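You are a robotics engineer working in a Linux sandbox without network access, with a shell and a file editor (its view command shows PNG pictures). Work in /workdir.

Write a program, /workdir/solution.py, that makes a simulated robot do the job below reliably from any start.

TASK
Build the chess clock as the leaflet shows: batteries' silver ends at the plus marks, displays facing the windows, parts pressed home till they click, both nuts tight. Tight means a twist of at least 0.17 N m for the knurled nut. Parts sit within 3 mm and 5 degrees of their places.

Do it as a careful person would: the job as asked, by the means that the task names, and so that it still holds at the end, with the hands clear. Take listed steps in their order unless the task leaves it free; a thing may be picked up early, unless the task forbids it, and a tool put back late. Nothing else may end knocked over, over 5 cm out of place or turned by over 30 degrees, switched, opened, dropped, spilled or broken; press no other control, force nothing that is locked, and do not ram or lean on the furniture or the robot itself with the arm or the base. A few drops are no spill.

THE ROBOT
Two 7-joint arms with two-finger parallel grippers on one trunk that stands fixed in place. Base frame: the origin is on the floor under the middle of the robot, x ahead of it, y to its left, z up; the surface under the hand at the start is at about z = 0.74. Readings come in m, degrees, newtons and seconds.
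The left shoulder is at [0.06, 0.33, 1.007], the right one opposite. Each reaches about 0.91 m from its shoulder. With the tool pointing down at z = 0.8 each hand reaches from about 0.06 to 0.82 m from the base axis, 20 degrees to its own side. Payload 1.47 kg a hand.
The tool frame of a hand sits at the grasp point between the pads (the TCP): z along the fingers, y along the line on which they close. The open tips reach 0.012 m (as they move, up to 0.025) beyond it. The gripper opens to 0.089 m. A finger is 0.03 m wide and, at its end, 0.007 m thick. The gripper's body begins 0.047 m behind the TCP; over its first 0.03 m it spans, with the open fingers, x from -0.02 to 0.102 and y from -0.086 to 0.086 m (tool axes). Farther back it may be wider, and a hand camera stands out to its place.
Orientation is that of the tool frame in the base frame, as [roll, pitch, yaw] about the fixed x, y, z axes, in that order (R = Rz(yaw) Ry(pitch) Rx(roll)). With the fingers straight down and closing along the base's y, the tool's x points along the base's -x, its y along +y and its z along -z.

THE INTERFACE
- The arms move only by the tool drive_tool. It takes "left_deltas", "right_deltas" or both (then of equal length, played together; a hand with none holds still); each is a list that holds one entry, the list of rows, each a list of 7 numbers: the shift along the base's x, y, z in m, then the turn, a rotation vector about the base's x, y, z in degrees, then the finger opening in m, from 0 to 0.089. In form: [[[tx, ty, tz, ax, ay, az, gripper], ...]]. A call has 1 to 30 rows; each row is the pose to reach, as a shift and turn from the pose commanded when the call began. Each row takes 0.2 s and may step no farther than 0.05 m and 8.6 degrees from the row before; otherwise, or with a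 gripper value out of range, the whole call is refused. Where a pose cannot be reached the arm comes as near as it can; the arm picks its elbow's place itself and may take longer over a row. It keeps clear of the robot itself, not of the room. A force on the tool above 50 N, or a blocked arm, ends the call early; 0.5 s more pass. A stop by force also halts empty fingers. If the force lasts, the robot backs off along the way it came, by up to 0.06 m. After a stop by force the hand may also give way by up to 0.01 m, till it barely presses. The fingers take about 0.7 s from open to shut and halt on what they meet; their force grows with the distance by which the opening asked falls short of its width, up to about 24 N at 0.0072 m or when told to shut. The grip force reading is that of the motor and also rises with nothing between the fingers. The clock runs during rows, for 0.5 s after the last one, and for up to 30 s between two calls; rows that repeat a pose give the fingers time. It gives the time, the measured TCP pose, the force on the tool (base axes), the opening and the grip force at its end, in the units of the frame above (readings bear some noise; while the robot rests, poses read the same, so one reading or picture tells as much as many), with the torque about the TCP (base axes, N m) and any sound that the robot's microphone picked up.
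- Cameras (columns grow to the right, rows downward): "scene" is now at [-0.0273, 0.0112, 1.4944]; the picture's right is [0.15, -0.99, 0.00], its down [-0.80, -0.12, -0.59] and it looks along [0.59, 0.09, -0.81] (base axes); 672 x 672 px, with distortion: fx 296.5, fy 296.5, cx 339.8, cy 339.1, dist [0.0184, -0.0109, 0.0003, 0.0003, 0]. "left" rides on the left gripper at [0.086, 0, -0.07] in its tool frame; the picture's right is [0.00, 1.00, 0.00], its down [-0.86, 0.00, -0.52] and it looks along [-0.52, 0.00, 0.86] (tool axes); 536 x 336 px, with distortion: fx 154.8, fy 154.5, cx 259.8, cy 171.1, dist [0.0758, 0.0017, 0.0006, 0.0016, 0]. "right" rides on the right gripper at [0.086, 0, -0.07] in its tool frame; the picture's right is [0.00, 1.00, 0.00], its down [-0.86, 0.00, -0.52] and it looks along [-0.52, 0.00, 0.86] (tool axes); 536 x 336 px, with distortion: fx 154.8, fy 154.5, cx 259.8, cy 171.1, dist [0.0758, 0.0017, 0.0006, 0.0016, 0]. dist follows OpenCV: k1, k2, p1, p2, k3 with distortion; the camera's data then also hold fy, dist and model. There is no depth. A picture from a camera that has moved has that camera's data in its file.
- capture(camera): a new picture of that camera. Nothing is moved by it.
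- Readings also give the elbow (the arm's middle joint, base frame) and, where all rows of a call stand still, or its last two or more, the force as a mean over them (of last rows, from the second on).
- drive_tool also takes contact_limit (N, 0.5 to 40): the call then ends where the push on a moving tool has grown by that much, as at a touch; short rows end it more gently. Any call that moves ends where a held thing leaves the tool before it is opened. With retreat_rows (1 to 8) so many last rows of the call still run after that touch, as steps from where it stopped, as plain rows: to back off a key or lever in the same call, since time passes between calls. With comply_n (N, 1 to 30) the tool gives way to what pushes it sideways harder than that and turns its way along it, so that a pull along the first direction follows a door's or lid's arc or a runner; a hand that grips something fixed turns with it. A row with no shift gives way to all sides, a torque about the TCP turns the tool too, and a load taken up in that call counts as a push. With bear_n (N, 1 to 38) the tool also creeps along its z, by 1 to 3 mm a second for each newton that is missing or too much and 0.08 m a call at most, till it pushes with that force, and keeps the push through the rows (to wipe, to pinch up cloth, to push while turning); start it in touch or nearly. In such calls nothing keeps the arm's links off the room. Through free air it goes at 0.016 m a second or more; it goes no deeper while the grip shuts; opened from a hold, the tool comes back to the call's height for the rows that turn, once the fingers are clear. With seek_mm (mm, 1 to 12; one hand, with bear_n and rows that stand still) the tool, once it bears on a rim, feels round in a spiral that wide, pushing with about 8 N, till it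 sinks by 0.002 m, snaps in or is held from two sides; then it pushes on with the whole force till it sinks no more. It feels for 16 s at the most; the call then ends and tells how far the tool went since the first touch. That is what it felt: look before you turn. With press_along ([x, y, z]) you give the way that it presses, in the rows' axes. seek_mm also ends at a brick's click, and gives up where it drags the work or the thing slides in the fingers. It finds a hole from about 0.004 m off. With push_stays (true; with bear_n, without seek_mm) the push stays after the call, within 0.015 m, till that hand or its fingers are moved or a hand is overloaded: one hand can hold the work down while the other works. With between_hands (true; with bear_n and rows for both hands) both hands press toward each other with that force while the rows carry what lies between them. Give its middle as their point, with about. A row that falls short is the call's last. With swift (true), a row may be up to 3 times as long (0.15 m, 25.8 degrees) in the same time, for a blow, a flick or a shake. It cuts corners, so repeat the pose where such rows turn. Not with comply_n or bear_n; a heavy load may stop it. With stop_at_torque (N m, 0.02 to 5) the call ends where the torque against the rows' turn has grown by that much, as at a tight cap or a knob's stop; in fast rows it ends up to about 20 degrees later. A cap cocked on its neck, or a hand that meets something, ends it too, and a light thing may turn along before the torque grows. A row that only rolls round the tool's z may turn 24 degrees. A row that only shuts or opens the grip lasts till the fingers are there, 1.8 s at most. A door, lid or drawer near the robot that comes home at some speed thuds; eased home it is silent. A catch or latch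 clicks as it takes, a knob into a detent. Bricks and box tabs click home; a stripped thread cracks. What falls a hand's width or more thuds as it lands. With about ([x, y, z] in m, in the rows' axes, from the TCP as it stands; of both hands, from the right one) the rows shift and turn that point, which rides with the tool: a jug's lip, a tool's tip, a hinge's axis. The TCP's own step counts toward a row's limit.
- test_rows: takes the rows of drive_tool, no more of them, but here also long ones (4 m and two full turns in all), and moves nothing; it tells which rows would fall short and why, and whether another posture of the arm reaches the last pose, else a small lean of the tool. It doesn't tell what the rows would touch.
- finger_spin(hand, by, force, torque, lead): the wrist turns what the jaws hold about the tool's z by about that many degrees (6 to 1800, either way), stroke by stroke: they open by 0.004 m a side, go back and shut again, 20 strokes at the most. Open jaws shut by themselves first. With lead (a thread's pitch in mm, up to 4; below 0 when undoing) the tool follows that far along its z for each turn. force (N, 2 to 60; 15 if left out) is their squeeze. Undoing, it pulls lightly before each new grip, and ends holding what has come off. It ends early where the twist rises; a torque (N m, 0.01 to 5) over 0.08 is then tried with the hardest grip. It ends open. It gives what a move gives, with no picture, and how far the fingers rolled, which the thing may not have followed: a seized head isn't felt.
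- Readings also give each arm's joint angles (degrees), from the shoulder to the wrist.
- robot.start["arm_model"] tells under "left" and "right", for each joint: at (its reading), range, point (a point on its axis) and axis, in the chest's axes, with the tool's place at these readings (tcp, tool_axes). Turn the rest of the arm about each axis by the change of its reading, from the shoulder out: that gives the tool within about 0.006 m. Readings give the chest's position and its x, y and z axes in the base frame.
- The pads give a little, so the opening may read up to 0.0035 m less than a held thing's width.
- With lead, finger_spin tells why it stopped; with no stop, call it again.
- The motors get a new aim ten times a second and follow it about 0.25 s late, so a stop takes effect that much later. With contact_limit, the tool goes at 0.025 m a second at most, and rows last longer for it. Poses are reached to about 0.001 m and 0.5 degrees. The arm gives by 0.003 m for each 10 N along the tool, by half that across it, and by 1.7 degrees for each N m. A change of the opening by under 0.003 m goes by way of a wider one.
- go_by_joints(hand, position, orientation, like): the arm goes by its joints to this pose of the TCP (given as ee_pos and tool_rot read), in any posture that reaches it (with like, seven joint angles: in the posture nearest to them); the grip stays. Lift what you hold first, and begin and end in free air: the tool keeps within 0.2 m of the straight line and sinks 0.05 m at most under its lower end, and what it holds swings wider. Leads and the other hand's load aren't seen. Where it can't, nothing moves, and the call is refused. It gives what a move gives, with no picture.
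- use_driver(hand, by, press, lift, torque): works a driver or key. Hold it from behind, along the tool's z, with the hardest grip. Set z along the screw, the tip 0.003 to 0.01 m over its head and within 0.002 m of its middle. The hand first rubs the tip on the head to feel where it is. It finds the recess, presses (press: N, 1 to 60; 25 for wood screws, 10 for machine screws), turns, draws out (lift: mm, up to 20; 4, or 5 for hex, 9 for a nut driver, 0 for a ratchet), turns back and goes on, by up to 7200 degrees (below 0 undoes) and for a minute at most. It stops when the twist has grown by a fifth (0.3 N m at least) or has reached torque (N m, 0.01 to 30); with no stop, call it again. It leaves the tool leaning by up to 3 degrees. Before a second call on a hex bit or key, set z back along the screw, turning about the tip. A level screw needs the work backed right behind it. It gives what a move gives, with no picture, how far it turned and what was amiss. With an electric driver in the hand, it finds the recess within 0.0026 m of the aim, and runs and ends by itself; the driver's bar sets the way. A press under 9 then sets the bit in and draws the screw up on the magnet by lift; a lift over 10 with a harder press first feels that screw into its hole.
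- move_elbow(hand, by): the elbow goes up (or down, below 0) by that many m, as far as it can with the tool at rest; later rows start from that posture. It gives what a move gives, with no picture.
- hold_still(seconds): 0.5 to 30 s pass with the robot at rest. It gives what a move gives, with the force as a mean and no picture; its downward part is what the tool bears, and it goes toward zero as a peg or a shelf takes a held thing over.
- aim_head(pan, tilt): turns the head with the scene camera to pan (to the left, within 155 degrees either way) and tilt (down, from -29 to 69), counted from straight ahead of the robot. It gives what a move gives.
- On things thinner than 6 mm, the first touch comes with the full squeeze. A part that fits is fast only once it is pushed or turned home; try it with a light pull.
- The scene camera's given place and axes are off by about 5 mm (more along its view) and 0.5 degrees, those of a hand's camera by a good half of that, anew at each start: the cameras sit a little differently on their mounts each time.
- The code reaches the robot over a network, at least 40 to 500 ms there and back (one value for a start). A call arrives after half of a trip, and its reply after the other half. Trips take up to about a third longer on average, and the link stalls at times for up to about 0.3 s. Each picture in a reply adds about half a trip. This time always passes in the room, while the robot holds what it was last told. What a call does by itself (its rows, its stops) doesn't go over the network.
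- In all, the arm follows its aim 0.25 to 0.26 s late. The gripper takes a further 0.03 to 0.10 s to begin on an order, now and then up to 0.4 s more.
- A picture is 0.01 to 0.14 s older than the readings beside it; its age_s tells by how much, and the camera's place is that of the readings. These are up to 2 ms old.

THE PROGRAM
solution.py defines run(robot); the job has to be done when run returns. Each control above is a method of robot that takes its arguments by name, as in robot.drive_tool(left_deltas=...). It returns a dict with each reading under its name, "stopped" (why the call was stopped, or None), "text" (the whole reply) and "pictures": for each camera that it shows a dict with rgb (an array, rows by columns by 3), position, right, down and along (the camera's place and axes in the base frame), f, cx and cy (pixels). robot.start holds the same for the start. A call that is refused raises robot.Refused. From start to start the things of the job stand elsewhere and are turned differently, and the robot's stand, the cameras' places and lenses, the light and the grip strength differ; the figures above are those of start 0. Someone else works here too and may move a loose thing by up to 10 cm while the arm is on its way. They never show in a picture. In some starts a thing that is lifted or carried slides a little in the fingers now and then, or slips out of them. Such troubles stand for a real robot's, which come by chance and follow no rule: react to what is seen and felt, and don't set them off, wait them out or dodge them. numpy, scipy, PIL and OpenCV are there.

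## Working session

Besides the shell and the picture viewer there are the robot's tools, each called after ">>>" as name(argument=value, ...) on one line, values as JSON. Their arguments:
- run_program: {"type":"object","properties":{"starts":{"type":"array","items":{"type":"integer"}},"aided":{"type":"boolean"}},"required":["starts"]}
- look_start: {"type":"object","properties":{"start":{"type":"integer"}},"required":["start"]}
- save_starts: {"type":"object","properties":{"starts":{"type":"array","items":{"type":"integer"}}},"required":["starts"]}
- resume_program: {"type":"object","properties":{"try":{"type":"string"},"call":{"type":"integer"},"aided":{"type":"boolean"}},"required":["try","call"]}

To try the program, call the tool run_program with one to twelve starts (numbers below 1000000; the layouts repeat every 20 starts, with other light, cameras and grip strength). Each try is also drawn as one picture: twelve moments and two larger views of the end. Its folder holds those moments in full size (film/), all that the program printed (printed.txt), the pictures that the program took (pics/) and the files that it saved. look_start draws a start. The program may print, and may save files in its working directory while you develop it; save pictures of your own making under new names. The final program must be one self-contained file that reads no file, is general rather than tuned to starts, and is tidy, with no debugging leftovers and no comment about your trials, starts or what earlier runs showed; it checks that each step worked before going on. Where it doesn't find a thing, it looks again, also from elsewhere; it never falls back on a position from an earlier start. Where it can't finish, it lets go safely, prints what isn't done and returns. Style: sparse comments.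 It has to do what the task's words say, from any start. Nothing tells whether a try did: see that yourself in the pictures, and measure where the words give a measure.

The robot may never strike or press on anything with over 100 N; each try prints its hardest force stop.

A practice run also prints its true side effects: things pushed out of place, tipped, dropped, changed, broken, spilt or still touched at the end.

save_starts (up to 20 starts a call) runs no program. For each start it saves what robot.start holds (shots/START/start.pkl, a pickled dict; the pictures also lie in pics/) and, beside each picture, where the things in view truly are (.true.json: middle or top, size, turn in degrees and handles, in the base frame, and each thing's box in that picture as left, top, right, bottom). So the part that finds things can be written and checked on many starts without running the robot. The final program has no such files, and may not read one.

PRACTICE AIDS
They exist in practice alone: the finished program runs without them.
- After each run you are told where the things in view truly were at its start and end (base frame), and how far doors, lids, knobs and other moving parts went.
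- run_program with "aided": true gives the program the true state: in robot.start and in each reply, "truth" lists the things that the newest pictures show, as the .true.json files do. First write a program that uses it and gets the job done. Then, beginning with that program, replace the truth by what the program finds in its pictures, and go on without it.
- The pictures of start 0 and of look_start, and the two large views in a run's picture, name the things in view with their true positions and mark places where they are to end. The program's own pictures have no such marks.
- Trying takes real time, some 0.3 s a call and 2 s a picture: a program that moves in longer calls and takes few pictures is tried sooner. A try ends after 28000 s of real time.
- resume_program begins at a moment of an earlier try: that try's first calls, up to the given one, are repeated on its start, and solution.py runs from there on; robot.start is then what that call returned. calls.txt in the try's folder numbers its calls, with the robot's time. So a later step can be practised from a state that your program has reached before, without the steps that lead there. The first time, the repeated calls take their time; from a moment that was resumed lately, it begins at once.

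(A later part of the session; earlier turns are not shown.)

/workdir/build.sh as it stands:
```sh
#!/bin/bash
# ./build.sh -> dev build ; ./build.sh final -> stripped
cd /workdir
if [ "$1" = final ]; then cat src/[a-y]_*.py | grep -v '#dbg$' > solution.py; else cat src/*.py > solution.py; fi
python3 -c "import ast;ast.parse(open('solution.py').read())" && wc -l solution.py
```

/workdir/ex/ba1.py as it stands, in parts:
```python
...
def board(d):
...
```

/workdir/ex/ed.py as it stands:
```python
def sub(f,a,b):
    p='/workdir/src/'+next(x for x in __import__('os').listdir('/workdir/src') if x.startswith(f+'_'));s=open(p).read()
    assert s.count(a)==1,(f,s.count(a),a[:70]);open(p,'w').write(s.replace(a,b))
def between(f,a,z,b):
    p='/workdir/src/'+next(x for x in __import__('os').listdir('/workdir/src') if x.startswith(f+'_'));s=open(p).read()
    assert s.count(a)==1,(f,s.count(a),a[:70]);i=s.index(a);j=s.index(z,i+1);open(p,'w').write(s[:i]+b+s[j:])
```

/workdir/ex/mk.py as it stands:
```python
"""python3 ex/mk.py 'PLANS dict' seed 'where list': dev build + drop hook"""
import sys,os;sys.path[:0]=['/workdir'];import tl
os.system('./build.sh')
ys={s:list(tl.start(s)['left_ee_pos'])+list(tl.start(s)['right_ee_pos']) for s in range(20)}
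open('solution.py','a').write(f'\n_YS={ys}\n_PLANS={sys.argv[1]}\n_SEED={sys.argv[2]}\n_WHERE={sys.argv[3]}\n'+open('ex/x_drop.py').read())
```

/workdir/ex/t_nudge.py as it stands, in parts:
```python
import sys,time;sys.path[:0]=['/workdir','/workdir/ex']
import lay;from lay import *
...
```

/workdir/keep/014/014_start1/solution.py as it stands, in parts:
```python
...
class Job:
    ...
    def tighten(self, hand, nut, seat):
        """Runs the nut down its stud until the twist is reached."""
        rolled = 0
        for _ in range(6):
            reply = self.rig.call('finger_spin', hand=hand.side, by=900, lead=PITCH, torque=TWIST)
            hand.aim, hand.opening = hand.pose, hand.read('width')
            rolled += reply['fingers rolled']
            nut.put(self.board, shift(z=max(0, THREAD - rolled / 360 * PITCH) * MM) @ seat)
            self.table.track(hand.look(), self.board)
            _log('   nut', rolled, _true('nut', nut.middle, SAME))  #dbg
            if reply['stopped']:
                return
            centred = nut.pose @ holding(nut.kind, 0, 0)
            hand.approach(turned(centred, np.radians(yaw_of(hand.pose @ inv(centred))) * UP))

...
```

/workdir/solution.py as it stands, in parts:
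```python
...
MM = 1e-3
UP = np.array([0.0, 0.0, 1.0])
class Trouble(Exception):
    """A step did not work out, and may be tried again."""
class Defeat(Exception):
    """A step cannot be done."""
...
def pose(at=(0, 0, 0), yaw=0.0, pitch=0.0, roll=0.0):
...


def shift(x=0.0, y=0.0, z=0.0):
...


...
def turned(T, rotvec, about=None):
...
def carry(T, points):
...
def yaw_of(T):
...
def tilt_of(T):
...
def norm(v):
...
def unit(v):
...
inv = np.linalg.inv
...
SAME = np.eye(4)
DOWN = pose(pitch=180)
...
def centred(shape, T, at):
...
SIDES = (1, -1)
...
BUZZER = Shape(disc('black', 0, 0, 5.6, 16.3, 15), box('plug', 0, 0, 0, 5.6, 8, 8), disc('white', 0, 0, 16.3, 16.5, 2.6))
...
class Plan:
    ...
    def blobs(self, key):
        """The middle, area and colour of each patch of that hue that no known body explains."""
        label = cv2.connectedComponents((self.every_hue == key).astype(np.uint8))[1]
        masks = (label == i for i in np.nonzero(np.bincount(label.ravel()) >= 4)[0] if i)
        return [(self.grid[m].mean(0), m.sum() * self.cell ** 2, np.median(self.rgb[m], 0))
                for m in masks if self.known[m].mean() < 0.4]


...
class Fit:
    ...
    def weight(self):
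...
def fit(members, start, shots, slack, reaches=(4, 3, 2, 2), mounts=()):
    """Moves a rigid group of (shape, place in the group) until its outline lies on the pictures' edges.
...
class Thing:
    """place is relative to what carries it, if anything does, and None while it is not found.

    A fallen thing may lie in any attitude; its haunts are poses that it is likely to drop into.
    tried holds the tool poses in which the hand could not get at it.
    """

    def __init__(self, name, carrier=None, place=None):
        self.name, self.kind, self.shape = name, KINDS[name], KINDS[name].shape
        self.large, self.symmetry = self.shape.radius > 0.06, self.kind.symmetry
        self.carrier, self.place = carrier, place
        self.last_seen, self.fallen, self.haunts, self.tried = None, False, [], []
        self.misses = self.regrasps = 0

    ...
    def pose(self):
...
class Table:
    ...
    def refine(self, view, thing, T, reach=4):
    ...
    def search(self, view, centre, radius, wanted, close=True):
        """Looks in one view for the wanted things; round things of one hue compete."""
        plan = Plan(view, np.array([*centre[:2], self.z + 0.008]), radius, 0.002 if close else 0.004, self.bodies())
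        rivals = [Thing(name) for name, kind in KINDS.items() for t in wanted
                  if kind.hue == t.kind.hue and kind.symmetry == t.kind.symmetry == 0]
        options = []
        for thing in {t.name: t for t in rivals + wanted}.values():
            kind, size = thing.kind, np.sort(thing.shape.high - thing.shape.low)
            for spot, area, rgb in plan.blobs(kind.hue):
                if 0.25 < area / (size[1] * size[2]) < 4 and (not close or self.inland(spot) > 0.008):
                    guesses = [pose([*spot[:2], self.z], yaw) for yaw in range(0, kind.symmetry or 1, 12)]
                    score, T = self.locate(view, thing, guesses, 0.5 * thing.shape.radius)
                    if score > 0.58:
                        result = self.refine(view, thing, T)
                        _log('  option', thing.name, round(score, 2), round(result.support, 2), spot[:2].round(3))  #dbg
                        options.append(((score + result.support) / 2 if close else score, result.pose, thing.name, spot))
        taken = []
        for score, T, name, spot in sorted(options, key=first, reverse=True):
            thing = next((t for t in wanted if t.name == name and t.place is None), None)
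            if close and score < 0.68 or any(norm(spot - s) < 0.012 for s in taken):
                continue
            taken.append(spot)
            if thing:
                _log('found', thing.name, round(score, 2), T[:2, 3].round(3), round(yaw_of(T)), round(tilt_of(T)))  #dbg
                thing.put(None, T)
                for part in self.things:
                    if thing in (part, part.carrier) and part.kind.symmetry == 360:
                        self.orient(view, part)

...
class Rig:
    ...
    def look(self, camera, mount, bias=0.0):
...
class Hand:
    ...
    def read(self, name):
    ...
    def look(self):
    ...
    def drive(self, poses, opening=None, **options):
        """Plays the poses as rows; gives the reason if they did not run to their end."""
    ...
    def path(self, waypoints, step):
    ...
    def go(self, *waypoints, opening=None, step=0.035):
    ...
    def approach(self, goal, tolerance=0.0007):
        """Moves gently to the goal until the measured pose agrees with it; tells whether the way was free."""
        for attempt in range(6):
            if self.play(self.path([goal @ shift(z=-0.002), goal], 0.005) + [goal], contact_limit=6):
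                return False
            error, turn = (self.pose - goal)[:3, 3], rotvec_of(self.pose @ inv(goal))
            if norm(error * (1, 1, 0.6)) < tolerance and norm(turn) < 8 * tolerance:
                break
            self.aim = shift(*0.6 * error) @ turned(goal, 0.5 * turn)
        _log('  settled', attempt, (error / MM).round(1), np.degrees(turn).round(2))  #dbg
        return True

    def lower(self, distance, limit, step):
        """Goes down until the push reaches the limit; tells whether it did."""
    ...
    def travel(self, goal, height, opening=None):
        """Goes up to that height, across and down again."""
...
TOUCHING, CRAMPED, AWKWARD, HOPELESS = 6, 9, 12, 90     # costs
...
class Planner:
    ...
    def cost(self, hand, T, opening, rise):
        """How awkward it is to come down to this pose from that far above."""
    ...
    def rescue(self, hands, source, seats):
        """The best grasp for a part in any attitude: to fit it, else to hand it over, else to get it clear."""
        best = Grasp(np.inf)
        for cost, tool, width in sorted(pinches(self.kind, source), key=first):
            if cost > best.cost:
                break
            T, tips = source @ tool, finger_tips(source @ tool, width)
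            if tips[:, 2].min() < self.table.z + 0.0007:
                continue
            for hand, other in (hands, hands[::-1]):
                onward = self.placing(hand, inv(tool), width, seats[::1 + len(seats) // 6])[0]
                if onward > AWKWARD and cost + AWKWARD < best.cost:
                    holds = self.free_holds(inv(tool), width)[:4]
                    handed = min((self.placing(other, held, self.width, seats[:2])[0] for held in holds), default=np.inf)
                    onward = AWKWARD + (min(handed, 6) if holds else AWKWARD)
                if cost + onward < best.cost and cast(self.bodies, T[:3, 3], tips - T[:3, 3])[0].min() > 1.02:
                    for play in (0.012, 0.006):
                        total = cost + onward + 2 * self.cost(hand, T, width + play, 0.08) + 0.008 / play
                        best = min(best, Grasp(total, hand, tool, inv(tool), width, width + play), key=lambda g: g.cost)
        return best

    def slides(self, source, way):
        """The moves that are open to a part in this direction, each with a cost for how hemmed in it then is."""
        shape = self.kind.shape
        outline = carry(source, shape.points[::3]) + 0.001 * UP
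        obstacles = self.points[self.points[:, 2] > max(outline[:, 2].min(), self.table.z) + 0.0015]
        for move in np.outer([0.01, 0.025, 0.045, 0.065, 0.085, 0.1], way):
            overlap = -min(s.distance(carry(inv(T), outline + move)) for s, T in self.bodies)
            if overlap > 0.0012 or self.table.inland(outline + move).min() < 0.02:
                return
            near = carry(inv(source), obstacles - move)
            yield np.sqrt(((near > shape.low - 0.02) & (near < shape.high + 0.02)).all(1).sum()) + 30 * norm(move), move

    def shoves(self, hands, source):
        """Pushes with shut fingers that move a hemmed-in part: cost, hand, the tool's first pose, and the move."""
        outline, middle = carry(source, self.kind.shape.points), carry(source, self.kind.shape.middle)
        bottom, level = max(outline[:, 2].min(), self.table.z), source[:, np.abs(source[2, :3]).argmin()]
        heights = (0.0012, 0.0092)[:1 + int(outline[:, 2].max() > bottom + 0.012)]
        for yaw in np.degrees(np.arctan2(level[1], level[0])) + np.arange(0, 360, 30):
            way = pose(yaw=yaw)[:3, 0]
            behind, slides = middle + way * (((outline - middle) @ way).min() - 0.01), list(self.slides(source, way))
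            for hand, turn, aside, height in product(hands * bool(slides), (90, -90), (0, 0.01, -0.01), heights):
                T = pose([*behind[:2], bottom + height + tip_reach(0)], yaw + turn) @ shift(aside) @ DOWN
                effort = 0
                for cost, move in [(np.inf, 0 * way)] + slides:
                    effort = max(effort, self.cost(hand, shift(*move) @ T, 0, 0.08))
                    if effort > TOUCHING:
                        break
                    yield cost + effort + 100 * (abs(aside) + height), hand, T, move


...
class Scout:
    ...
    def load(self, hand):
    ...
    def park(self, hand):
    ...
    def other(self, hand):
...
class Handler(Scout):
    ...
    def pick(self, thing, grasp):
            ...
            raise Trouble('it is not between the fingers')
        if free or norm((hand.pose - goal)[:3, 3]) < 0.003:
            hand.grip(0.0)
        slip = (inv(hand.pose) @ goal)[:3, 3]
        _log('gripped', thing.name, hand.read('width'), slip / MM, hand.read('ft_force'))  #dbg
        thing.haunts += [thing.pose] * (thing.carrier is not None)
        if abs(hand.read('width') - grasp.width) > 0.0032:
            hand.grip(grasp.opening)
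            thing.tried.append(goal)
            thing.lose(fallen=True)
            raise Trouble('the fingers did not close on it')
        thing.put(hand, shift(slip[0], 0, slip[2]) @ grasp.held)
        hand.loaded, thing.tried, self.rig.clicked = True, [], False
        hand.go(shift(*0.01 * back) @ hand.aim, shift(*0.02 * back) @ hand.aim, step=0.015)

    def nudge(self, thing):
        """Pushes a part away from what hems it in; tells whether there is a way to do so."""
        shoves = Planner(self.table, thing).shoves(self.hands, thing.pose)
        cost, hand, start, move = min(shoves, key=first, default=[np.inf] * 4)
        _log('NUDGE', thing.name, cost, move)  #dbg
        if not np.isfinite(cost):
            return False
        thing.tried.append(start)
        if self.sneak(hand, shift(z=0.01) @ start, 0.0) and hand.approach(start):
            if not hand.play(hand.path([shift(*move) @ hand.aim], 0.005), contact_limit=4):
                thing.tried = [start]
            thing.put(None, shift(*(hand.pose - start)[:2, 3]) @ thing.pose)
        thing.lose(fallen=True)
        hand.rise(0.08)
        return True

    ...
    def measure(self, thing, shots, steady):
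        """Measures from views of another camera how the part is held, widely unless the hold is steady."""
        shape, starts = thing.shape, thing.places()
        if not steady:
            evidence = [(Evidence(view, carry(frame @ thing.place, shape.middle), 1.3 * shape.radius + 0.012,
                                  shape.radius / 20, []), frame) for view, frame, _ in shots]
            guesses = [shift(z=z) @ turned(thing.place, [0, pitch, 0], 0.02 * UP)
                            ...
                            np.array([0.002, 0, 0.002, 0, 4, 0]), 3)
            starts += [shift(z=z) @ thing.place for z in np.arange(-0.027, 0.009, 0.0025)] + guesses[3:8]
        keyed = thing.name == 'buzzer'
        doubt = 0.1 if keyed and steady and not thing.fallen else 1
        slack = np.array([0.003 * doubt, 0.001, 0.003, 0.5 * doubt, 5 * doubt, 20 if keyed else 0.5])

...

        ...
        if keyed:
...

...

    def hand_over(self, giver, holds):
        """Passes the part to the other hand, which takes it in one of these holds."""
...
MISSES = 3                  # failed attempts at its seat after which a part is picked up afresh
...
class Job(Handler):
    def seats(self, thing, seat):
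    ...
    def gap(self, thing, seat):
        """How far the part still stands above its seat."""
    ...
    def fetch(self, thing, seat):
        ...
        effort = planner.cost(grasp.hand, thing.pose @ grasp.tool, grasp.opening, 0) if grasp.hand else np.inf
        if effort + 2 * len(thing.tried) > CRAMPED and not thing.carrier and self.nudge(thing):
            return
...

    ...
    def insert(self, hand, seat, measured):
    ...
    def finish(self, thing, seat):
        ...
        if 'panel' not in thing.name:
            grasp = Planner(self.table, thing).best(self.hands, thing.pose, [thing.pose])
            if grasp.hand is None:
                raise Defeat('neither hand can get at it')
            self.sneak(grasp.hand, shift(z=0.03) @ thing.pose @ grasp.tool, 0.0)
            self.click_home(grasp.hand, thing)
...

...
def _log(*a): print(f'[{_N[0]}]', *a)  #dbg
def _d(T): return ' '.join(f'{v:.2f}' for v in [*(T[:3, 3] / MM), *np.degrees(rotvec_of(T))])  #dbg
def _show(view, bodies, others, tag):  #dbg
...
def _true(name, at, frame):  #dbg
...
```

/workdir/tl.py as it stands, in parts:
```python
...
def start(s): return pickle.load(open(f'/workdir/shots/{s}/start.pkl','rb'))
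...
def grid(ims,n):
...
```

```bash
cd /workdir; export OMP_NUM_THREADS=1; cp -r src ex/src_022; python3 - <<'E'
import sys;sys.path.insert(0,'/workdir/ex')
from ed import *
between('h','''        keyed = thing.name == 'buzzer'
        doubt''','''    def hand_over(''','''        slack = np.array([0.003, 0.001, 0.003, 0.5, 5, 20 if thing.name == 'buzzer' else 0.5])
        best = max((fit([(shape, SAME)], T, shots, slack, (6, 4, 3, 2, 2)) for T in starts),
                   key=lambda result: result.weight() * (1 - 0.03 * norm((result.pose - thing.place)[:3, 2])))
        _log('  shown', round(best.support, 2), best.count, _d(inv(thing.place) @ best.pose), _true(thing.name, carry(shots[-1][1] @ best.pose, shape.middle), shots[-1][1]))  #dbg
        for v, F, _ in shots: _show(v, [(shape, F @ best.pose)], [], 'shown')  #dbg
        if best.support > 0.4:
            thing.place = best.pose

    def gauge_plug(self, buzzer, view):
        """Measures from a view of its underside how the buzzer's square plug is turned."""
        shots, slack = [(view, buzzer.pose, None)], np.array([0.002, 0.002, 0.002, 0.3, 0.3, 20])
        best = max((fit([(BUZZER, SAME)], pose(yaw=yaw), shots, slack, (5, 4, 3, 3, 2, 2)) for yaw in range(0, 90, 15)),
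                   key=Fit.weight)
        buzzer.place, buzzer.symmetry = buzzer.place @ pose(yaw=yaw_of(best.pose)), 90
        _log('  plug', round(best.support, 2), best.count, _d(best.pose))  #dbg
        _show(view, [(BUZZER, buzzer.pose)], [], 'plug')  #dbg

    def present(self, hand, steady):
        """Shows the held part to the other hand's camera: its sides unless the hold is steady, and its plug."""
        thing, watcher, sign = self.load(hand), self.other(hand), hand.sign
        stage = np.array([0.42, -0.1 * sign, self.table.z + 0.265])
        post = stage - [0, (0.014 + 0.4 * thing.shape.radius * thing.large) * sign, 0.072]
        yaws = 180 + sign * np.array((78, 102) if thing.shape.radius < 0.025 else (0, 25))
        waiting = pose(stage + [0, 0.16 * sign, 0.02], yaws[0]) @ DOWN

        def shot(attitude):
            hand.go(centred(thing.shape, attitude @ thing.place, stage) @ inv(thing.place))
            return watcher.look(), hand.pose, None

        hand.travel(waiting, self.table.z + 0.2)
        watcher.travel(pose(post, -90 * sign, 80) @ DOWN, post[2])
        if not steady:
            righting = unit(np.cross(UP, thing.place[:3, 2])) * np.radians(min(tilt_of(DOWN @ thing.place), 20))
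            self.measure(thing, [shot(pose(yaw=yaw) @ DOWN @ turned(SAME, righting)) for yaw in yaws], False)
        if thing.name == 'buzzer' and tilt_of(DOWN @ thing.place) < 50:
            self.gauge_plug(thing, shot(pose(yaw=-90 * sign, pitch=-90) @ DOWN)[0])
        hand.go(shift(y=0.12 * sign) @ hand.aim, waiting)
        self.park(watcher)

''')
sub('h','''            grasp = Planner(self.table, thing).best(self.hands, thing.pose, [thing.pose])
            if grasp.hand is None:
                raise Defeat('neither hand can get at it')
''','''            grasp = Planner(self.table, thing).best(self.hands, thing.pose, self.seats(thing, seat))
            if grasp.hand is None:
                thing.misses = MISSES
                raise Trouble('it cannot be pressed where it is')
''')
sub('h','''            thing.tried.append(goal)
''','''            thing.tried.append(goal)
            thing.balks += 1
''')
sub('h','''        hand.loaded, thing.tried, self.rig.clicked = True, [], False
''','''        thing.tried, thing.balks = [], 0
        hand.loaded, self.rig.clicked = True, False
''')
sub('h','''        thing.tried.append(start)
''','''        thing.tried.append(start)
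        thing.balks -= 1
''')
sub('h','2 * len(thing.tried) > CRAMPED','2 * thing.balks > CRAMPED')
sub('d','''    tried holds the tool poses in which the hand could not get at it.
''','''    tried holds the tool poses in which the hand could not get at it; balks counts failed picks less nudges.
''')
sub('d','self.misses = self.regrasps = 0','self.balks = self.misses = self.regrasps = 0')
sub('f','''        for move in np.outer([0.01, 0.025, 0.045, 0.065, 0.085, 0.1], way):
''','''        for move in np.outer(np.linspace(0.005, 0.1, 20), way):
''')
sub('f','''            behind, slides = middle + way * (((outline - middle) @ way).min() - 0.01), list(self.slides(source, way))
''','''            behind = middle + way * (((outline - middle) @ way).min() - 0.01)
            slides = list(self.slides(source, way))[1::3]
''')
sub('f','2 * self.cost(hand, T, width + play, 0.08)','2 * self.cost(hand, T, width + play + 0.002, 0.08)')
sub('e','for attempt in range(6):','for _ in range(6):')
sub('e',"_log('  settled', attempt,","_log('  settled', _,")
sub('c','''"""The middle, area and colour of each patch''','''"""The middle and area of each patch''')
sub('c','''        return [(self.grid[m].mean(0), m.sum() * self.cell ** 2, np.median(self.rgb[m], 0))
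                for m in masks if self.known[m].mean() < 0.4]''','''        return [(self.grid[m].mean(0), m.sum() * self.cell ** 2) for m in masks if self.known[m].mean() < 0.4]''')
sub('d','for spot, area, rgb in plan.blobs','for spot, area in plan.blobs')
E
./build.sh final; awk 'length>120' solution.py | wc -l; cat ex/x_drop.py | head -70; cat ex/t_nudge.py
```

```text
1858 solution.py
14

_START = min(_YS, key=lambda s: 0)
def _choose(self):
    key = self.rig.robot.start['left_ee_pos'] + self.rig.robot.start['right_ee_pos']
    start = min(_YS, key=lambda s: norm(np.subtract(_YS[s], key)))
    if start not in _PLANS: return _build(self)
    rng = np.random.default_rng(start + _SEED); keep, drops = _PLANS[start]; todo = [k in drops for k in keep]
    STEPS[:] = [STEPS[k] for k in keep]; state = {}
    fit_part, align = self.fit_part, self.align
    def fit2(thing, seat):
        state['drop'] = todo.pop(0)
        try: fit_part(thing, seat)
        except Defeat as e:
            _log('DEFEAT', thing.name, e); self.withdraw()
            if thing.pose is None: self.table.things.remove(thing)
            else: thing.put(self.board, inv(self.board.pose) @ thing.pose)
    def align2(hand, seat, measured):
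        if state.pop('drop', 0):
            thing = self.load(hand); goal = self.board.pose @ seat @ inv(thing.place); t = rng.choice(_WHERE)
            p = (1 - t) * hand.posture(hand.aim) + t * hand.posture(goal); p[2] = goal[2, 3] - seat[2, 3] + .1
            self.bring(hand, hand.posed(p)); _log('DROP', thing.name, t)
            hand.drive([shift(x=.002) @ hand.aim, shift(x=.004) @ hand.aim, hand.aim], hand.read('width') + .004); hand.drive([hand.aim] * 3, 0.0)
        align(hand, seat, measured)
    self.fit_part, self.align = fit2, align2
    _build(self)
_build, Job.build = Job.build, _choose
import sys,time;sys.path[:0]=['/workdir','/workdir/ex']
import lay;from lay import *
import shows as S
def scene(r,s,m,tagname):
    job=layout(s);tb=job.table;G,out=S.shows(f'keep/{r}/{r}_start{s}',True)
    n,tag,v,b,o,names=[x for x in out if x[0]==m and (tagname is None or x[1]==tagname)][0]
    nm={id(k.shape):n for n,k in G['KINDS'].items()}
    tb.things=[Thing(nm[id(sh)],None,T) for sh,T in o+b];tb.board=job.board=tb.things[0]
    return job,tb.things[-1],v
if __name__=='__main__':
  for r,s,m,step in [('017',0,107,0),('017',0,172,0),('017',5,175,2),('017',1,149,5)]:
    job,th,v=scene(r,s,m,'fell');name,at,yaw=STEPS[step];seat=pose(np.array(at)*MM,yaw);B=job.board.pose
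    for it in range(5):
        p=Planner(job.table,th);t0=time.time();g=p.rescue(job.hands,th.pose,job.seats(th,seat));t1=time.time()
        eff=p.cost(g.hand,th.pose@g.tool,g.opening,0) if g.hand else np.inf
        print(s,m,th.name,'at',carry(inv(B),th.middle)*1000,'rescue',round(g.cost,1),'effort',round(eff,1),'t',round(t1-t0))
        if eff<9:break
        c=min(p.shoves(job.hands,th.pose),key=first,default=[np.inf]*4);print('   shove',round(c[0],1),np.isfinite(c[0]) and (carry(inv(B),c[2][:3,3])*1000,c[3]*1000),'t',round(time.time()-t1))
        if not np.isfinite(c[0]):break
        th.place=shift(*c[3])@th.place;th.tried=[c[2]]
```

```bash
cd /workdir; export OMP_NUM_THREADS=1; python3 ex/mk.py '{0:([0],[]),3:([0],[]),6:([0,1],[1]),9:([0,13],[13]),12:([0],[]),15:([0],[])}' 5 '[1.0]'; cat >> solution.py <<'E'

_gp, _pi = Job.gauge_plug, Job.press_in
def _gauge(self, b, view):
    _gp(self, b, view)
def _al(self, hand, seat, measured, _a=Job.insert):
    b = self.load(hand)
    if b.name == 'buzzer':
        e = [0, 5, -5, 8, -8, 3][int(abs(self.rig.robot.start['left_ee_pos'][0]) * 1e4) % 6] * (b.misses < 2)
        _log('INJECT', e); b.place = b.place @ pose(yaw=e)
    _a(self, hand, seat, measured)
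def _press(self, hand, thing, seat):
    if thing.name == 'buzzer':
        t = hand.lower(0.006, 2, 0.001); start = hand.aim
        _log('FEEL low', t, round(self.gap(thing, seat) / MM, 1)); hand.look()
        for lim in (0.03, 0.06):
            ends = []
            for side in SIDES:
                r = hand.drive([turned(start, np.radians(side * yaw) * UP, thing.middle) for yaw in range(1, 25)], stop_at_torque=lim)
                ends.append(yaw_of(hand.pose @ inv(start))); tq = hand.read('ft_torque')
                res = self.table.refine(hand.look(), self.board, self.board.pose, 8)
                _log('FEEL', lim, side, round(ends[-1], 1), r, tq, 'board', round(yaw_of(res.pose), 1), [t['yaw'] for t in _TRUTH if t['name'] == 'buzzer'])
                hand.go(start)
            _log('FEEL mid', round(np.mean(ends), 1))
        hand.go(turned(start, np.radians(np.mean(ends)) * UP, thing.middle))
    _pi(self, hand, thing, seat)
Job.insert, Job.press_in = _al, _press
E
python3 -c "import ast;ast.parse(open('solution.py').read())"
```

```text
1946 solution.py
```

>>> run_program(starts=[0,3,6,9,12,15], aided=true)

```text
start 0: the program ran to its end; ended at 381 s after 150 calls; force stops 0; side effects: none; picture: runs/023_start0/film.png
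truly, at the start (base frame, m): window panel middle [0.575, 0.405, 0.769], turned -106.0 degrees; long panel middle [0.623, 0.391, 0.769], turned -106.0 degrees; short panel middle [0.541, 0.469, 0.769], turned -106.0 degrees; short panel middle [0.512, 0.369, 0.769], turned -106.0 degrees; top panel middle [0.553, -0.177, 0.749], turned -131.0 degrees; timer module middle [0.602, -0.32, 0.747], turned -145.0 degrees; buzzer middle [0.41, 0.296, 0.748], turned -109.0 degrees; battery middle [0.399, 0.242, 0.747], turned -91.0 degrees; display module middle [0.332, 0.336, 0.762], turned -96.0 degrees; battery middle [0.414, 0.557, 0.747], turned 112.0 degrees; display module middle [0.323, 0.251, 0.762], turned -96.0 degrees; knurled nut middle [0.38, -0.126, 0.746], turned -55.0 degrees; knurled nut middle [0.391, -0.344, 0.746], turned 54.0 degrees; large button middle [0.401, 0.083, 0.748], turned 116.0 degrees; large button middle [0.652, 0.122, 0.748], turned -139.0 degrees; small button middle [0.398, 0.014, 0.748], turned 22.0 degrees
truly, at the end (base frame, m): window panel middle [0.575, 0.405, 0.769], turned -106.0 degrees; long panel middle [0.623, 0.391, 0.769], turned -106.0 degrees; short panel middle [0.541, 0.469, 0.769], turned -106.0 degrees; short panel middle [0.512, 0.369, 0.769], turned -106.0 degrees; top panel middle [0.553, -0.177, 0.749], turned -131.0 degrees; timer module middle [0.602, -0.32, 0.747], turned -145.0 degrees; buzzer middle [0.485, 0.124, 0.761], turned 180.0 degrees; battery middle [0.399, 0.242, 0.747], turned -91.0 degrees; display module middle [0.332, 0.336, 0.762], turned -96.0 degrees; battery middle [0.414, 0.557, 0.747], turned 112.0 degrees; display module middle [0.323, 0.251, 0.762], turned -96.0 degrees; knurled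 nut middle [0.38, -0.126, 0.746], turned -55.0 degrees; knurled nut middle [0.391, -0.344, 0.746], turned 54.0 degrees; large button middle [0.401, 0.083, 0.748], turned 116.0 degrees; large button middle [0.652, 0.122, 0.748], turned -139.0 degrees; small button middle [0.398, 0.014, 0.748], turned 22.0 degrees
[147] DONE buzzer board 484.60 99.82 740.00 0.00 0.00 0.10 true-est [0.4 0.2 0.8]
The clock is built.

start 3: the program ran to its end; ended at 495 s after 185 calls; force stops 0; side effects: none; picture: runs/023_start3/film.png
truly, at the start (base frame, m): window panel middle [0.576, 0.32, 0.769], turned -72.0 degrees; long panel middle [0.623, 0.336, 0.769], turned -72.0 degrees; short panel middle [0.512, 0.353, 0.769], turned -72.0 degrees; short panel middle [0.545, 0.255, 0.769], turned -72.0 degrees; top panel middle [0.566, -0.152, 0.749], turned -173.0 degrees; timer module middle [0.449, -0.002, 0.747], turned 129.0 degrees; buzzer middle [0.372, -0.416, 0.748], turned -46.0 degrees; battery middle [0.355, 0.474, 0.747], turned -32.0 degrees; display module middle [0.356, 0.276, 0.762], turned -95.0 degrees; battery middle [0.439, 0.159, 0.747], turned 164.0 degrees; display module middle [0.349, 0.191, 0.762], turned -95.0 degrees; knurled nut middle [0.39, -0.276, 0.746], turned -179.0 degrees; knurled nut middle [0.38, -0.113, 0.746], turned 152.0 degrees; large button middle [0.395, 0.007, 0.748], turned -20.0 degrees; large button middle [0.449, -0.344, 0.748], turned 81.0 degrees; small button middle [0.378, -0.321, 0.748], turned -140.0 degrees
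truly, at the end (base frame, m): window panel middle [0.576, 0.32, 0.769], turned -72.0 degrees; long panel middle [0.623, 0.336, 0.769], turned -72.0 degrees; short panel middle [0.512, 0.353, 0.769], turned -72.0 degrees; short panel middle [0.545, 0.255, 0.769], turned -72.0 degrees; top panel middle [0.566, -0.152, 0.749], turned -173.0 degrees; timer module middle [0.449, -0.002, 0.747], turned 129.0 degrees; buzzer middle [0.535, 0.074, 0.761], turned 90.0 degrees; battery middle [0.355, 0.474, 0.747], turned -32.0 degrees; display module middle [0.356, 0.276, 0.762], turned -95.0 degrees; battery middle [0.439, 0.159, 0.747], turned 164.0 degrees; display module middle [0.349, 0.191, 0.762], turned -95.0 degrees; knurled nut middle [0.39, -0.276, 0.746], turned -179.0 degrees; knurled nut middle [0.38, -0.113, 0.746], turned 152.0 degrees; large button middle [0.395, 0.007, 0.748], turned -20.0 degrees; large button middle [0.449, -0.344, 0.748], turned 81.0 degrees; small button middle [0.378, -0.321, 0.748], turned -140.0 degrees
The clock is built.
   [183] go_by_ l {'hand': 'left', 'position': [0.5361, 0.0748, 0.9801], 'orientation': [179.9, 0.0, -88.3], 'like': [28.32590976364974, 10, 0, 100, 0, 75, -59.974002969843355]} F[-0.8, -0.2, 0.9] w0.0192

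start 6: the program ran to its end; ended at 913 s after 315 calls; force stops 0; side effects: none; picture: runs/023_start6/film.png
truly, at the start (base frame, m): window panel middle [0.734, 0.325, 0.769], turned -93.0 degrees; long panel middle [0.784, 0.323, 0.769], turned -93.0 degrees; short panel middle [0.686, 0.379, 0.769], turned -93.0 degrees; short panel middle [0.681, 0.276, 0.769], turned -93.0 degrees; top panel middle [0.739, -0.226, 0.749], turned 117.0 degrees; timer module middle [0.532, -0.267, 0.747], turned 165.0 degrees; buzzer middle [0.462, -0.387, 0.748], turned 125.0 degrees; battery middle [0.573, 0.548, 0.747], turned -59.0 degrees; display module middle [0.562, 0.3, 0.762], turned -91.0 degrees; battery middle [0.599, 0.429, 0.747], turned 7.0 degrees; display module middle [0.561, 0.214, 0.762], turned -91.0 degrees; knurled nut middle [0.551, -0.133, 0.746], turned 168.0 degrees; knurled nut middle [0.473, -0.201, 0.746], turned -31.0 degrees; large button middle [0.545, -0.05, 0.748], turned 122.0 degrees; large button middle [0.607, -0.197, 0.748], turned 98.0 degrees; small button middle [0.452, -0.006, 0.748], turned 65.0 degrees
truly, at the end (base frame, m): window panel middle [0.734, 0.325, 0.769], turned -93.0 degrees; long panel middle [0.784, 0.323, 0.769], turned -93.0 degrees; short panel middle [0.686, 0.379, 0.769], turned -93.0 degrees; short panel middle [0.681, 0.276, 0.769], turned -93.0 degrees; top panel middle [0.739, -0.226, 0.749], turned 117.0 degrees; timer module middle [0.576, -0.039, 0.746], turned -19.0 degrees; buzzer middle [0.635, 0.074, 0.761], turned 91.0 degrees; battery middle [0.573, 0.548, 0.747], turned -59.0 degrees; display module middle [0.562, 0.3, 0.762], turned -91.0 degrees; battery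 middle [0.599, 0.429, 0.747], turned 7.0 degrees; display module middle [0.561, 0.214, 0.762], turned -91.0 degrees; knurled nut middle [0.551, -0.133, 0.746], turned 168.0 degrees; knurled nut middle [0.473, -0.201, 0.746], turned -31.0 degrees; large button middle [0.544, -0.051, 0.748], turned 122.0 degrees; large button middle [0.607, -0.197, 0.748], turned 98.0 degrees; small button middle [0.452, -0.006, 0.748], turned 65.0 degrees
[314] DEFEAT timer it is nowhere to be seen
The clock is built.

start 9: the program ran to its end; ended at 942 s after 356 calls; force stops 0; side effects: none; picture: runs/023_start9/film.png
truly, at the start (base frame, m): window panel middle [0.65, 0.265, 0.769], turned -102.0 degrees; long panel middle [0.699, 0.254, 0.769], turned -102.0 degrees; short panel middle [0.613, 0.327, 0.769], turned -102.0 degrees; short panel middle [0.59, 0.225, 0.769], turned -102.0 degrees; top panel middle [0.792, -0.205, 0.749], turned 67.0 degrees; timer module middle [0.609, -0.126, 0.747], turned 16.0 degrees; buzzer middle [0.541, -0.012, 0.748], turned -20.0 degrees; battery middle [0.451, 0.059, 0.747], turned 137.0 degrees; display module middle [0.531, 0.282, 0.762], turned -90.0 degrees; battery middle [0.539, 0.471, 0.747], turned -19.0 degrees; display module middle [0.531, 0.196, 0.762], turned -90.0 degrees; knurled nut middle [0.442, -0.216, 0.746], turned 74.0 degrees; knurled nut middle [0.582, -0.303, 0.746], turned -7.0 degrees; large button middle [0.775, 0.102, 0.748], turned 62.0 degrees; large button middle [0.827, -0.032, 0.748], turned -13.0 degrees; small button middle [0.607, -0.185, 0.748], turned 41.0 degrees
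truly, at the end (base frame, m): window panel middle [0.65, 0.265, 0.769], turned -102.0 degrees; long panel middle [0.699, 0.254, 0.769], turned -102.0 degrees; short panel middle [0.613, 0.327, 0.769], turned -102.0 degrees; short panel middle [0.59, 0.225, 0.769], turned -102.0 degrees; top panel middle [0.792, -0.205, 0.749], turned 67.0 degrees; timer module middle [0.609, -0.126, 0.747], turned 16.0 degrees; buzzer middle [0.633, 0.077, 0.762], turned -100.0 degrees; battery middle [0.451, 0.059, 0.747], turned 137.0 degrees; display module middle [0.531, 0.282, 0.762], turned -90.0 degrees; battery middle [0.539, 0.471, 0.747], turned -19.0 degrees; display module middle [0.531, 0.196, 0.762], turned -90.0 degrees; knurled nut middle [0.442, -0.216, 0.746], turned 74.0 degrees; knurled nut middle [0.582, -0.303, 0.746], turned -7.0 degrees; large button middle [0.637, 0.105, 0.815], turned -91.0 degrees; large button middle [0.827, -0.032, 0.748], turned -13.0 degrees; small button middle [0.607, -0.185, 0.748], turned 41.0 degrees
[355] DONE white button board 629.05 54.22 739.93 0.00 0.00 -8.52 true-est [ 0.3 -0.6  0.6]
The clock is built.

start 12: the program ran to its end; ended at 446 s after 162 calls; force stops 0; side effects: none; picture: runs/023_start12/film.png
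truly, at the start (base frame, m): window panel middle [0.751, 0.28, 0.769], turned -85.0 degrees; long panel middle [0.8, 0.284, 0.769], turned -85.0 degrees; short panel middle [0.696, 0.328, 0.769], turned -85.0 degrees; short panel middle [0.705, 0.224, 0.769], turned -85.0 degrees; top panel middle [0.696, -0.398, 0.749], turned -88.0 degrees; timer module middle [0.754, -0.048, 0.747], turned -83.0 degrees; buzzer middle [0.508, -0.3, 0.748], turned 31.0 degrees; battery middle [0.469, 0.262, 0.747], turned -177.0 degrees; display module middle [0.529, 0.194, 0.762], turned -82.0 degrees; battery middle [0.591, 0.355, 0.747], turned 145.0 degrees; display module middle [0.541, 0.109, 0.762], turned -82.0 degrees; knurled nut middle [0.49, -0.357, 0.746], turned 30.0 degrees; knurled nut middle [0.54, -0.357, 0.746], turned -82.0 degrees; large button middle [0.558, -0.522, 0.748], turned -106.0 degrees; large button middle [0.509, -0.004, 0.748], turned -39.0 degrees; small button middle [0.543, -0.101, 0.748], turned 42.0 degrees
truly, at the end (base frame, m): window panel middle [0.751, 0.28, 0.769], turned -85.0 degrees; long panel middle [0.8, 0.284, 0.769], turned -85.0 degrees; short panel middle [0.696, 0.328, 0.769], turned -85.0 degrees; short panel middle [0.705, 0.224, 0.769], turned -85.0 degrees; top panel middle [0.696, -0.398, 0.749], turned -88.0 degrees; timer module middle [0.754, -0.048, 0.747], turned -83.0 degrees; buzzer middle [0.635, 0.024, 0.761], turned 90.0 degrees; battery middle [0.469, 0.262, 0.747], turned -177.0 degrees; display module middle [0.529, 0.194, 0.762], turned -82.0 degrees; battery middle [0.591, 0.355, 0.747], turned 145.0 degrees; display module middle [0.541, 0.109, 0.762], turned -82.0 degrees; knurled nut middle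 [0.49, -0.357, 0.746], turned 30.0 degrees; knurled nut middle [0.54, -0.357, 0.746], turned -82.0 degrees; large button middle [0.558, -0.522, 0.748], turned -106.0 degrees; large button middle [0.509, -0.004, 0.748], turned -39.0 degrees; small button middle [0.543, -0.101, 0.748], turned 42.0 degrees
The clock is built.
   [160] go_by_ r {'hand': 'right', 'position': [0.6349, 0.0241, 0.9795], 'orientation': [-179.9, -0.2, 89.4], 'like': [31.668510203542116, 10, 0, 100, 0, 75, -57.73166432960463]} F[-0.3, 0.8, -0.3] w0.0188

start 15: the program ran to its end; ended at 360 s after 147 calls; force stops 0; side effects: none; picture: runs/023_start15/film.png
truly, at the start (base frame, m): window panel middle [0.489, 0.19, 0.769], turned -72.0 degrees; long panel middle [0.536, 0.206, 0.769], turned -72.0 degrees; short panel middle [0.425, 0.224, 0.769], turned -72.0 degrees; short panel middle [0.458, 0.125, 0.769], turned -72.0 degrees; top panel middle [0.609, -0.201, 0.749], turned 89.0 degrees; timer module middle [0.372, -0.103, 0.747], turned 82.0 degrees; buzzer middle [0.613, -0.429, 0.748], turned -3.0 degrees; battery middle [0.535, 0.38, 0.747], turned 109.0 degrees; display module middle [0.344, 0.166, 0.762], turned -88.0 degrees; battery middle [0.326, -0.002, 0.747], turned -51.0 degrees; display module middle [0.347, 0.08, 0.762], turned -88.0 degrees; knurled nut middle [0.351, -0.343, 0.746], turned 161.0 degrees; knurled nut middle [0.305, -0.345, 0.746], turned 9.0 degrees; large button middle [0.619, -0.341, 0.748], turned 111.0 degrees; large button middle [0.494, -0.354, 0.748], turned -159.0 degrees; small button middle [0.301, -0.185, 0.748], turned 98.0 degrees
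truly, at the end (base frame, m): window panel middle [0.489, 0.19, 0.769], turned -72.0 degrees; long panel middle [0.536, 0.206, 0.769], turned -72.0 degrees; short panel middle [0.425, 0.224, 0.769], turned -72.0 degrees; short panel middle [0.458, 0.125, 0.769], turned -72.0 degrees; top panel middle [0.609, -0.201, 0.749], turned 89.0 degrees; timer module middle [0.372, -0.103, 0.747], turned 82.0 degrees; buzzer middle [0.485, -0.026, 0.761], turned 89.0 degrees; battery middle [0.535, 0.38, 0.747], turned 109.0 degrees; display module middle [0.344, 0.166, 0.762], turned -88.0 degrees; battery middle [0.326, -0.002, 0.747], turned -51.0 degrees; display module middle [0.347, 0.08, 0.762], turned -88.0 degrees; knurled nut middle [0.351, -0.343, 0.746], turned 161.0 degrees; knurled nut middle [0.305, -0.345, 0.746], turned 9.0 degrees; large button middle [0.619, -0.341, 0.748], turned 111.0 degrees; large button middle [0.494, -0.354, 0.748], turned -159.0 degrees; small button middle [0.301, -0.185, 0.748], turned 98.0 degrees
[144] DONE buzzer board 484.95 -50.17 739.71 0.00 0.00 -0.29 true-est [-0.1  0.2  1. ]
The clock is built.
```

```bash
cd /workdir; mkdir -p keep/023 && cp -r runs/023_* keep/023/; for s in 0 3 6 9 12 15; do echo == $s; grep -E "INJECT|FEEL|plug|TROUBLE buzz" keep/023/023_start$s/log.txt | sed 's/the commanded pose.*one//; s/the torque against the turn//' | cut -c1-140; done; M=LODGED ./ev 023 6 9
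```

```text
== 0
[83]   plug 0.87 85 -0.48 0.15 1.00 -0.02 -0.05 28.13
[118]   plug 0.97 88 -0.80 0.91 0.73 0.01 -0.08 87.57
[121] INJECT 0
[129] FEEL low True 5.6
[132] FEEL 0.03 1 23.9 None [-0.05, 0.01, 0.02] board -0.0 [-156.0]
[135] FEEL 0.03 -1 -24.0 None [-0.01, 0.0, -0.01] board -0.1 [156.0]
[136] FEEL mid -0.1
[138] FEEL 0.06 1 23.7 None [0.0, 0.0, 0.01] board -0.0 [-156.0]
[141] FEEL 0.06 -1 -24.1 None [0.04, -0.01, 0.04] board -0.1 [156.0]
[142] FEEL mid -0.2
== 3
[74]   plug 0.89 90 -1.46 -0.47 0.77 -0.01 -0.00 61.25
[82] TROUBLE buzzer it has left the fingers
[152]   plug 0.91 89 -0.13 0.14 1.70 -0.00 -0.04 -0.22
[157] INJECT 0
[162] FEEL low False 2.9
[165] FEEL 0.03 1 15.1 stopped in row 16 (left hand): the torque grew by the amount asked;  [0.0, 0.01, -0.04] board -0.0 [104.0]
[168] FEEL 0.03 -1 -12.6 stopped in row 13 (left hand): the torque grew by the amount asked;  [-0.02, -0.01, 0.03] board -0.0 [76.0]
[169] FEEL mid 1.3
[171] FEEL 0.06 1 19.0 stopped in row 20 (left hand): the torque grew by the amount asked;  [-0.02, 0.01, -0.07] board -0.0 [107.0]
[174] FEEL 0.06 -1 -16.0 stopped in row 17 (left hand): the torque grew by the amount asked;  [-0.03, -0.01, 0.02] board -0.0 [73.0]
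[175] FEEL mid 1.5
== 6
[67]   plug 0.8 84 0.31 -0.93 1.32 0.07 -0.04 35.75
[93]   plug 0.94 86 -0.47 0.40 0.95 0.00 -0.08 15.92
[96] INJECT -8
[101] FEEL low True 3.0
[104] FEEL 0.03 1 7.1 stopped in row 8 (left hand): the torque grew by the amount asked;  [0.01, 0.0, -0.02] board -0.0 [105.0]
[107] FEEL 0.03 -1 -21.6 stopped in row 23 (left hand): the torque grew by the amount asked;  [0.02, 0.0, 0.01] board 0.0 [76.0]
[108] FEEL mid -7.3
[110] FEEL 0.06 1 10.2 stopped in row 11 (left hand): the torque grew by the amount asked;  [0.0, 0.06, -0.05] board 0.0 [108.0]
[113] FEEL 0.06 -1 -24.0 None [-0.02, 0.0, 0.06] board 0.0 [74.0]
[114] FEEL mid -6.9
== 9
[67] TROUBLE buzzer it has left the fingers
[94] TROUBLE buzzer it has left the fingers
[123]   plug 1.0 89 -0.65 0.21 0.82 0.02 -0.00 9.46
[128] INJECT 3
[133] FEEL low True 1.7
[136] FEEL 0.03 1 16.5 stopped in row 17 (left hand): the torque grew by the amount asked;  [-0.01, 0.02, -0.05] board -0.0 [-76.0]
[139] FEEL 0.03 -1 -11.3 stopped in row 12 (left hand): the torque grew by the amount asked;  [-0.04, -0.03, 0.03] board -0.1 [-104.0]
[140] FEEL mid 2.6
[142] FEEL 0.06 1 7.4 stopped in row 9 (left hand): the torque grew by the amount asked;  [-0.02, 0.02, -0.1] board 0.3 [-86.0]
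[145] FEEL 0.06 -1 -20.5 stopped in row 23 (left hand): the torque grew by the amount asked;  [0.0, 0.02, 0.03] board -5.3 [-94.0]
[146] FEEL mid -6.6
== 12
[87]   plug 0.93 90 -0.81 0.44 1.60 -0.00 -0.03 30.85
[109]   plug 0.97 89 -0.95 0.43 1.72 -0.02 -0.04 66.84
[131]   plug 0.89 87 -0.77 0.07 1.39 -0.01 -0.05 1.93
[134] INJECT -5
[139] FEEL low False 1.8
[142] FEEL 0.03 1 10.1 stopped in row 11 (right hand): the torque grew by the amount asked;  [-0.05, 0.04, -0.05] board -0.0 [104.0]
[145] FEEL 0.03 -1 -16.8 stopped in row 18 (right hand): the torque grew by the amount asked;  [-0.06, -0.01, 0.05] board -0.1 [77.0]
[146] FEEL mid -3.3
[148] FEEL 0.06 1 13.9 stopped in row 15 (right hand): the torque grew by the amount asked;  [-0.03, -0.01, -0.05] board 0.1 [108.0]
[151] FEEL 0.06 -1 -20.9 stopped in row 22 (right hand): the torque grew by the amount asked;  [0.02, 0.0, 0.07] board -0.0 [73.0]
[152] FEEL mid -3.5
== 15
[95]   plug 0.88 90 -1.21 -0.88 2.31 -0.02 -0.05 57.83
[117]   plug 0.87 92 -0.11 -1.39 1.26 -0.02 -0.04 -0.94
[120] INJECT 3
[126] FEEL low True 2.9
[129] FEEL 0.03 1 16.5 stopped in row 18 (right hand): the torque grew by the amount asked;  [-0.04, -0.01, -0.03] board -0.1 [104.0]
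[132] FEEL 0.03 -1 -12.1 stopped in row 13 (right hand): the torque grew by the amount asked;  [0.0, 0.04, 0.02] board -0.7 [75.0]
[133] FEEL mid 2.2
[135] FEEL 0.06 1 20.7 stopped in row 22 (right hand): the torque grew by the amount asked;  [0.01, -0.06, -0.06] board 0.1 [108.0]
[138] FEEL 0.06 -1 -15.6 stopped in row 17 (right hand): the torque grew by the amount asked;  [0.02, 0.03, 0.04] board -0.4 [71.0]
[139] FEEL mid 2.5
== 6
[70] SETDOWN buzzer [ 0.467 -0.110 0.740] 8.537e-07 2.802
[134] DROP timer 1.0
[136] TROUBLE timer it has left the fingers
[314] DEFEAT timer it is nowhere to be seen
== 9
[67] TROUBLE buzzer it has left the fingers
[79] FOUND buzzer [ 0.540 -0.011 0.748] 0 e [-0.4 -0.7 -0.2]
[106] FOUND buzzer [ 0.543 -0.011 0.748] 0 e [ 0.2 -0.1 -0.2]
[167] DROP white button 1.0
[169] TROUBLE white button it has left the fingers
[182] FOUND white button [0.634 0.161 0.755] 83 e [ 0.1 -0.8 -0.3]
[207] HANDOVER white button 
[218] taken 0.029
[224] SETDOWN white button [ 0.474 -0.093 0.739] 0.0 4.567e-05
[240] FOUND white button [ 0.473 -0.093 0.747] 0 e [0.1 0. 0.1]
[261] TROUBLE white button it has left the fingers
[308] FOUND white button [ 0.496 -0.036 0.755] 84 e [ 0.3 -0.7 -0.2]
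[319] HANDOVER white button 
[329] taken 0.030
[336] TROUBLE white button it has moved in the fingers
```

```bash
cd /workdir; X='track\|go_by_\|orient\|settled' ./sl 023 6 133 315 150 | head -60; python3 ex/shows.py keep/023/023_start6 'fell:timer' 130 200 6 200
```

```text
[133] hold timer 0.56 189 [-0.5 0.1 -0. ] [ 0. 0.05 -0.02] true-est [ 0. 0.1 -0.1]
[133] onward True 2.2 False
[134] DROP timer 1.0
The timer: it has left the fingers.
[136] TROUBLE timer it has left the fingers
[136] LOST timer [0.6351 0.0359 0.847 ]
[150] resolve 0.1 1.94 0.2 722 0.0 [0.6366 0.0338 0.7701] 90 true-est [-60.6 -72.8 -24.1]
[150] resolve 0.1 1.96 0.22 687 0.0 [0.6353 0.0362 0.7661] 90 true-est [-59.3 -75.2 -20.1]
[150] resolve 0.1 1.96 0.18 843 0.0 [0.6361 0.0359 0.7661] 90 true-est [-60.1 -74.9 -20.1]
[157] looked [0.6509 0.0579] missing []
[157] trace 0.32 [ 0.5773 -0.0333 0.7481] true-est [-1.3 -5.7 -2.1]
[171] resolve 0.1 1.79 0.23 598 -0.0 [ 0.5826 -0.036 0.7481] 90 true-est [-6.6 -3. -2.1]
[171] resolve 0.1 1.79 0.23 598 -0.0 [ 0.5826 -0.036 0.7481] 90 true-est [-6.6 -3. -2.1]
[171] resolve 0.1 1.8 0.25 356 0.04 [ 0.5827 -0.0385 0.7467] 180 true-est [-6.7 -0.5 -0.7]
[174] looked [ 0.6669 -0.0861] missing []
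[174] trace 0.18 [ 0.7109 -0.2381 0.7481] true-est [-134.9 199.1 -2.1]
[185] resolve 0.1 1.92 0.13 840 0.0 [ 0.7211 -0.2321 0.7531] 90 true-est [-145.1 193.1 -7.1]
[185] resolve 0.1 1.95 0.15 919 0.0 [ 0.7209 -0.2321 0.7571] 90 true-est [-144.9 193.1 -11.1]
[185] resolve 0.1 1.98 0.15 1024 0.0 [ 0.7198 -0.2324 0.7571] 90 true-est [-143.8 193.4 -11.1]
[189] looked [0.6109 0.2339] missing []
[189] trace 0.2 [0.5896 0.1352 0.7481] true-est [ -13.6 -174.2 -2.1]
[201] resolve 0.1 1.6 0.28 253 0.0 [0.5945 0.1352 0.7521] 90 true-est [ -18.5 -174.2 -6.1]
[201] resolve 0.1 1.6 0.28 253 0.0 [0.5945 0.1352 0.7521] 90 true-est [ -18.5 -174.2 -6.1]
[201] resolve 0.1 1.71 0.29 288 -0.0 [0.5978 0.1405 0.7467] 0 true-est [ -21.8 -179.5 -0.7]
[204] looked [0.7789 0.3539] missing []
[204] trace 0.02 [0.7949 0.2839 0.7481] true-est [-218.9 -322.9 -2.1]
[207] looked [ 0.4829 -0.0861] missing []
[207] trace 0.08 [ 0.4769 -0.1921 0.7481] true-est [ 99.1 153.1 -2.1]
[211] looked [0.7709 0.0579] missing []
[211] trace 0.14 [0.6456 0.1592 0.7481] true-est [ -69.6 -198.2 -2.1]
[225] resolve 0.1 1.92 0.13 873 -0.01 [0.6351 0.1484 0.7481] 90 true-est [ -59.1 -187.4 -2.1]
[225] resolve 0.1 1.92 0.13 873 -0.01 [0.6351 0.1484 0.7481] 90 true-est [ -59.1 -187.4 -2.1]
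[225] resolve 0.1 1.97 0.17 920 -0.01 [0.6359 0.1478 0.7481] 90 true-est [ -59.9 -186.8 -2.1]
[229] looked [0.5629 0.4819] missing []
[229] trace 0.11 [0.5979 0.4369 0.7481] true-est [ -21.9 -475.9 -2.1]
[240] resolve 0 1.84 0.23 629 -0.01 [0.5969 0.44 0.7595] 93 true-est [ -20.9 -479. -13.5]
[240] resolve 0.1 1.91 0.22 810 0.0 [0.5988 0.4362 0.7609] 90 true-est [ -22.8 -475.2 -14.9]
[240] resolve 0.1 1.91 0.22 810 0.0 [0.5988 0.4362 0.7609] 90 true-est [ -22.8 -475.2 -14.9]
[243] looked [0.9629 0.2819] missing []
[243] trace 0.05 [0.7949 0.2459 0.7481] true-est [-218.9 -284.9 -2.1]
[247] looked [ 0.8349 -0.2221] missing []
[247] trace 0.18 [ 0.7629 -0.2701 0.7481] true-est [-186.9 231.1 -2.1]
[258] resolve 0.1 1.85 0.11 735 -0.04 [ 0.764 -0.2657 0.7571] 90 true-est [-188. 226.7 -11.1]
[258] resolve 0.1 1.85 0.11 735 -0.04 [ 0.764 -0.2657 0.7571] 90 true-est [-188. 226.7 -11.1]
[258] resolve 0.1 1.91 0.12 892 -0.03 [ 0.7583 -0.2671 0.7571] 90 true-est [-182.3 228.1 -11.1]
[262] looked [0.5149 0.1779] missing []
[262] trace 0.12 [0.6669 0.2699 0.7481] true-est [ -90.9 -308.9 -2.1]
[273] resolve 0.1 2.06 0.56 368 -0.0 [0.67 0.2614 0.7481] 90 true-est [ -94. -300.4 -2.1]
[273] resolve 0.1 2.06 0.56 368 -0.0 [0.67 0.2614 0.7481] 90 true-est [ -94. -300.4 -2.1]
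[273] resolve 0.1 2.12 0.6 406 -0.0 [0.6699 0.2606 0.7481] 90 true-est [ -93.9 -299.6 -2.1]
[276] looked [ 0.5309 -0.3341] missing []
[276] trace 0.06 [ 0.4735 -0.196 0.7481] true-est [102.5 157. -2.1]
[279] looked [0.7789 0.3539] missing []
[279] trace 0.03 [0.7949 0.3079 0.7481] true-est [-218.9 -346.9 -2.1]
[282] looked [ 0.7229 -0.4061] missing []
[282] trace 0.21 [ 0.8149 -0.2861 0.7481] true-est [-238.9 247.1 -2.1]
[293] resolve 0.1 1.84 0.12 831 -0.03 [ 0.8049 -0.2951 0.7521] 90 true-est [-228.9 256.1 -6.1]
[293] resolve 0.1 1.86 0.06 948 -0.04 [ 0.8053 -0.2949 0.7571] 90 true-est [-229.3 255.9 -11.1]
[293] resolve 0.1 1.86 0.06 948 -0.04 [ 0.8053 -0.2949 0.7571] 90 true-est [-229.3 255.9 -11.1]
[297] looked [ 0.7389 -0.1981] missing []
```

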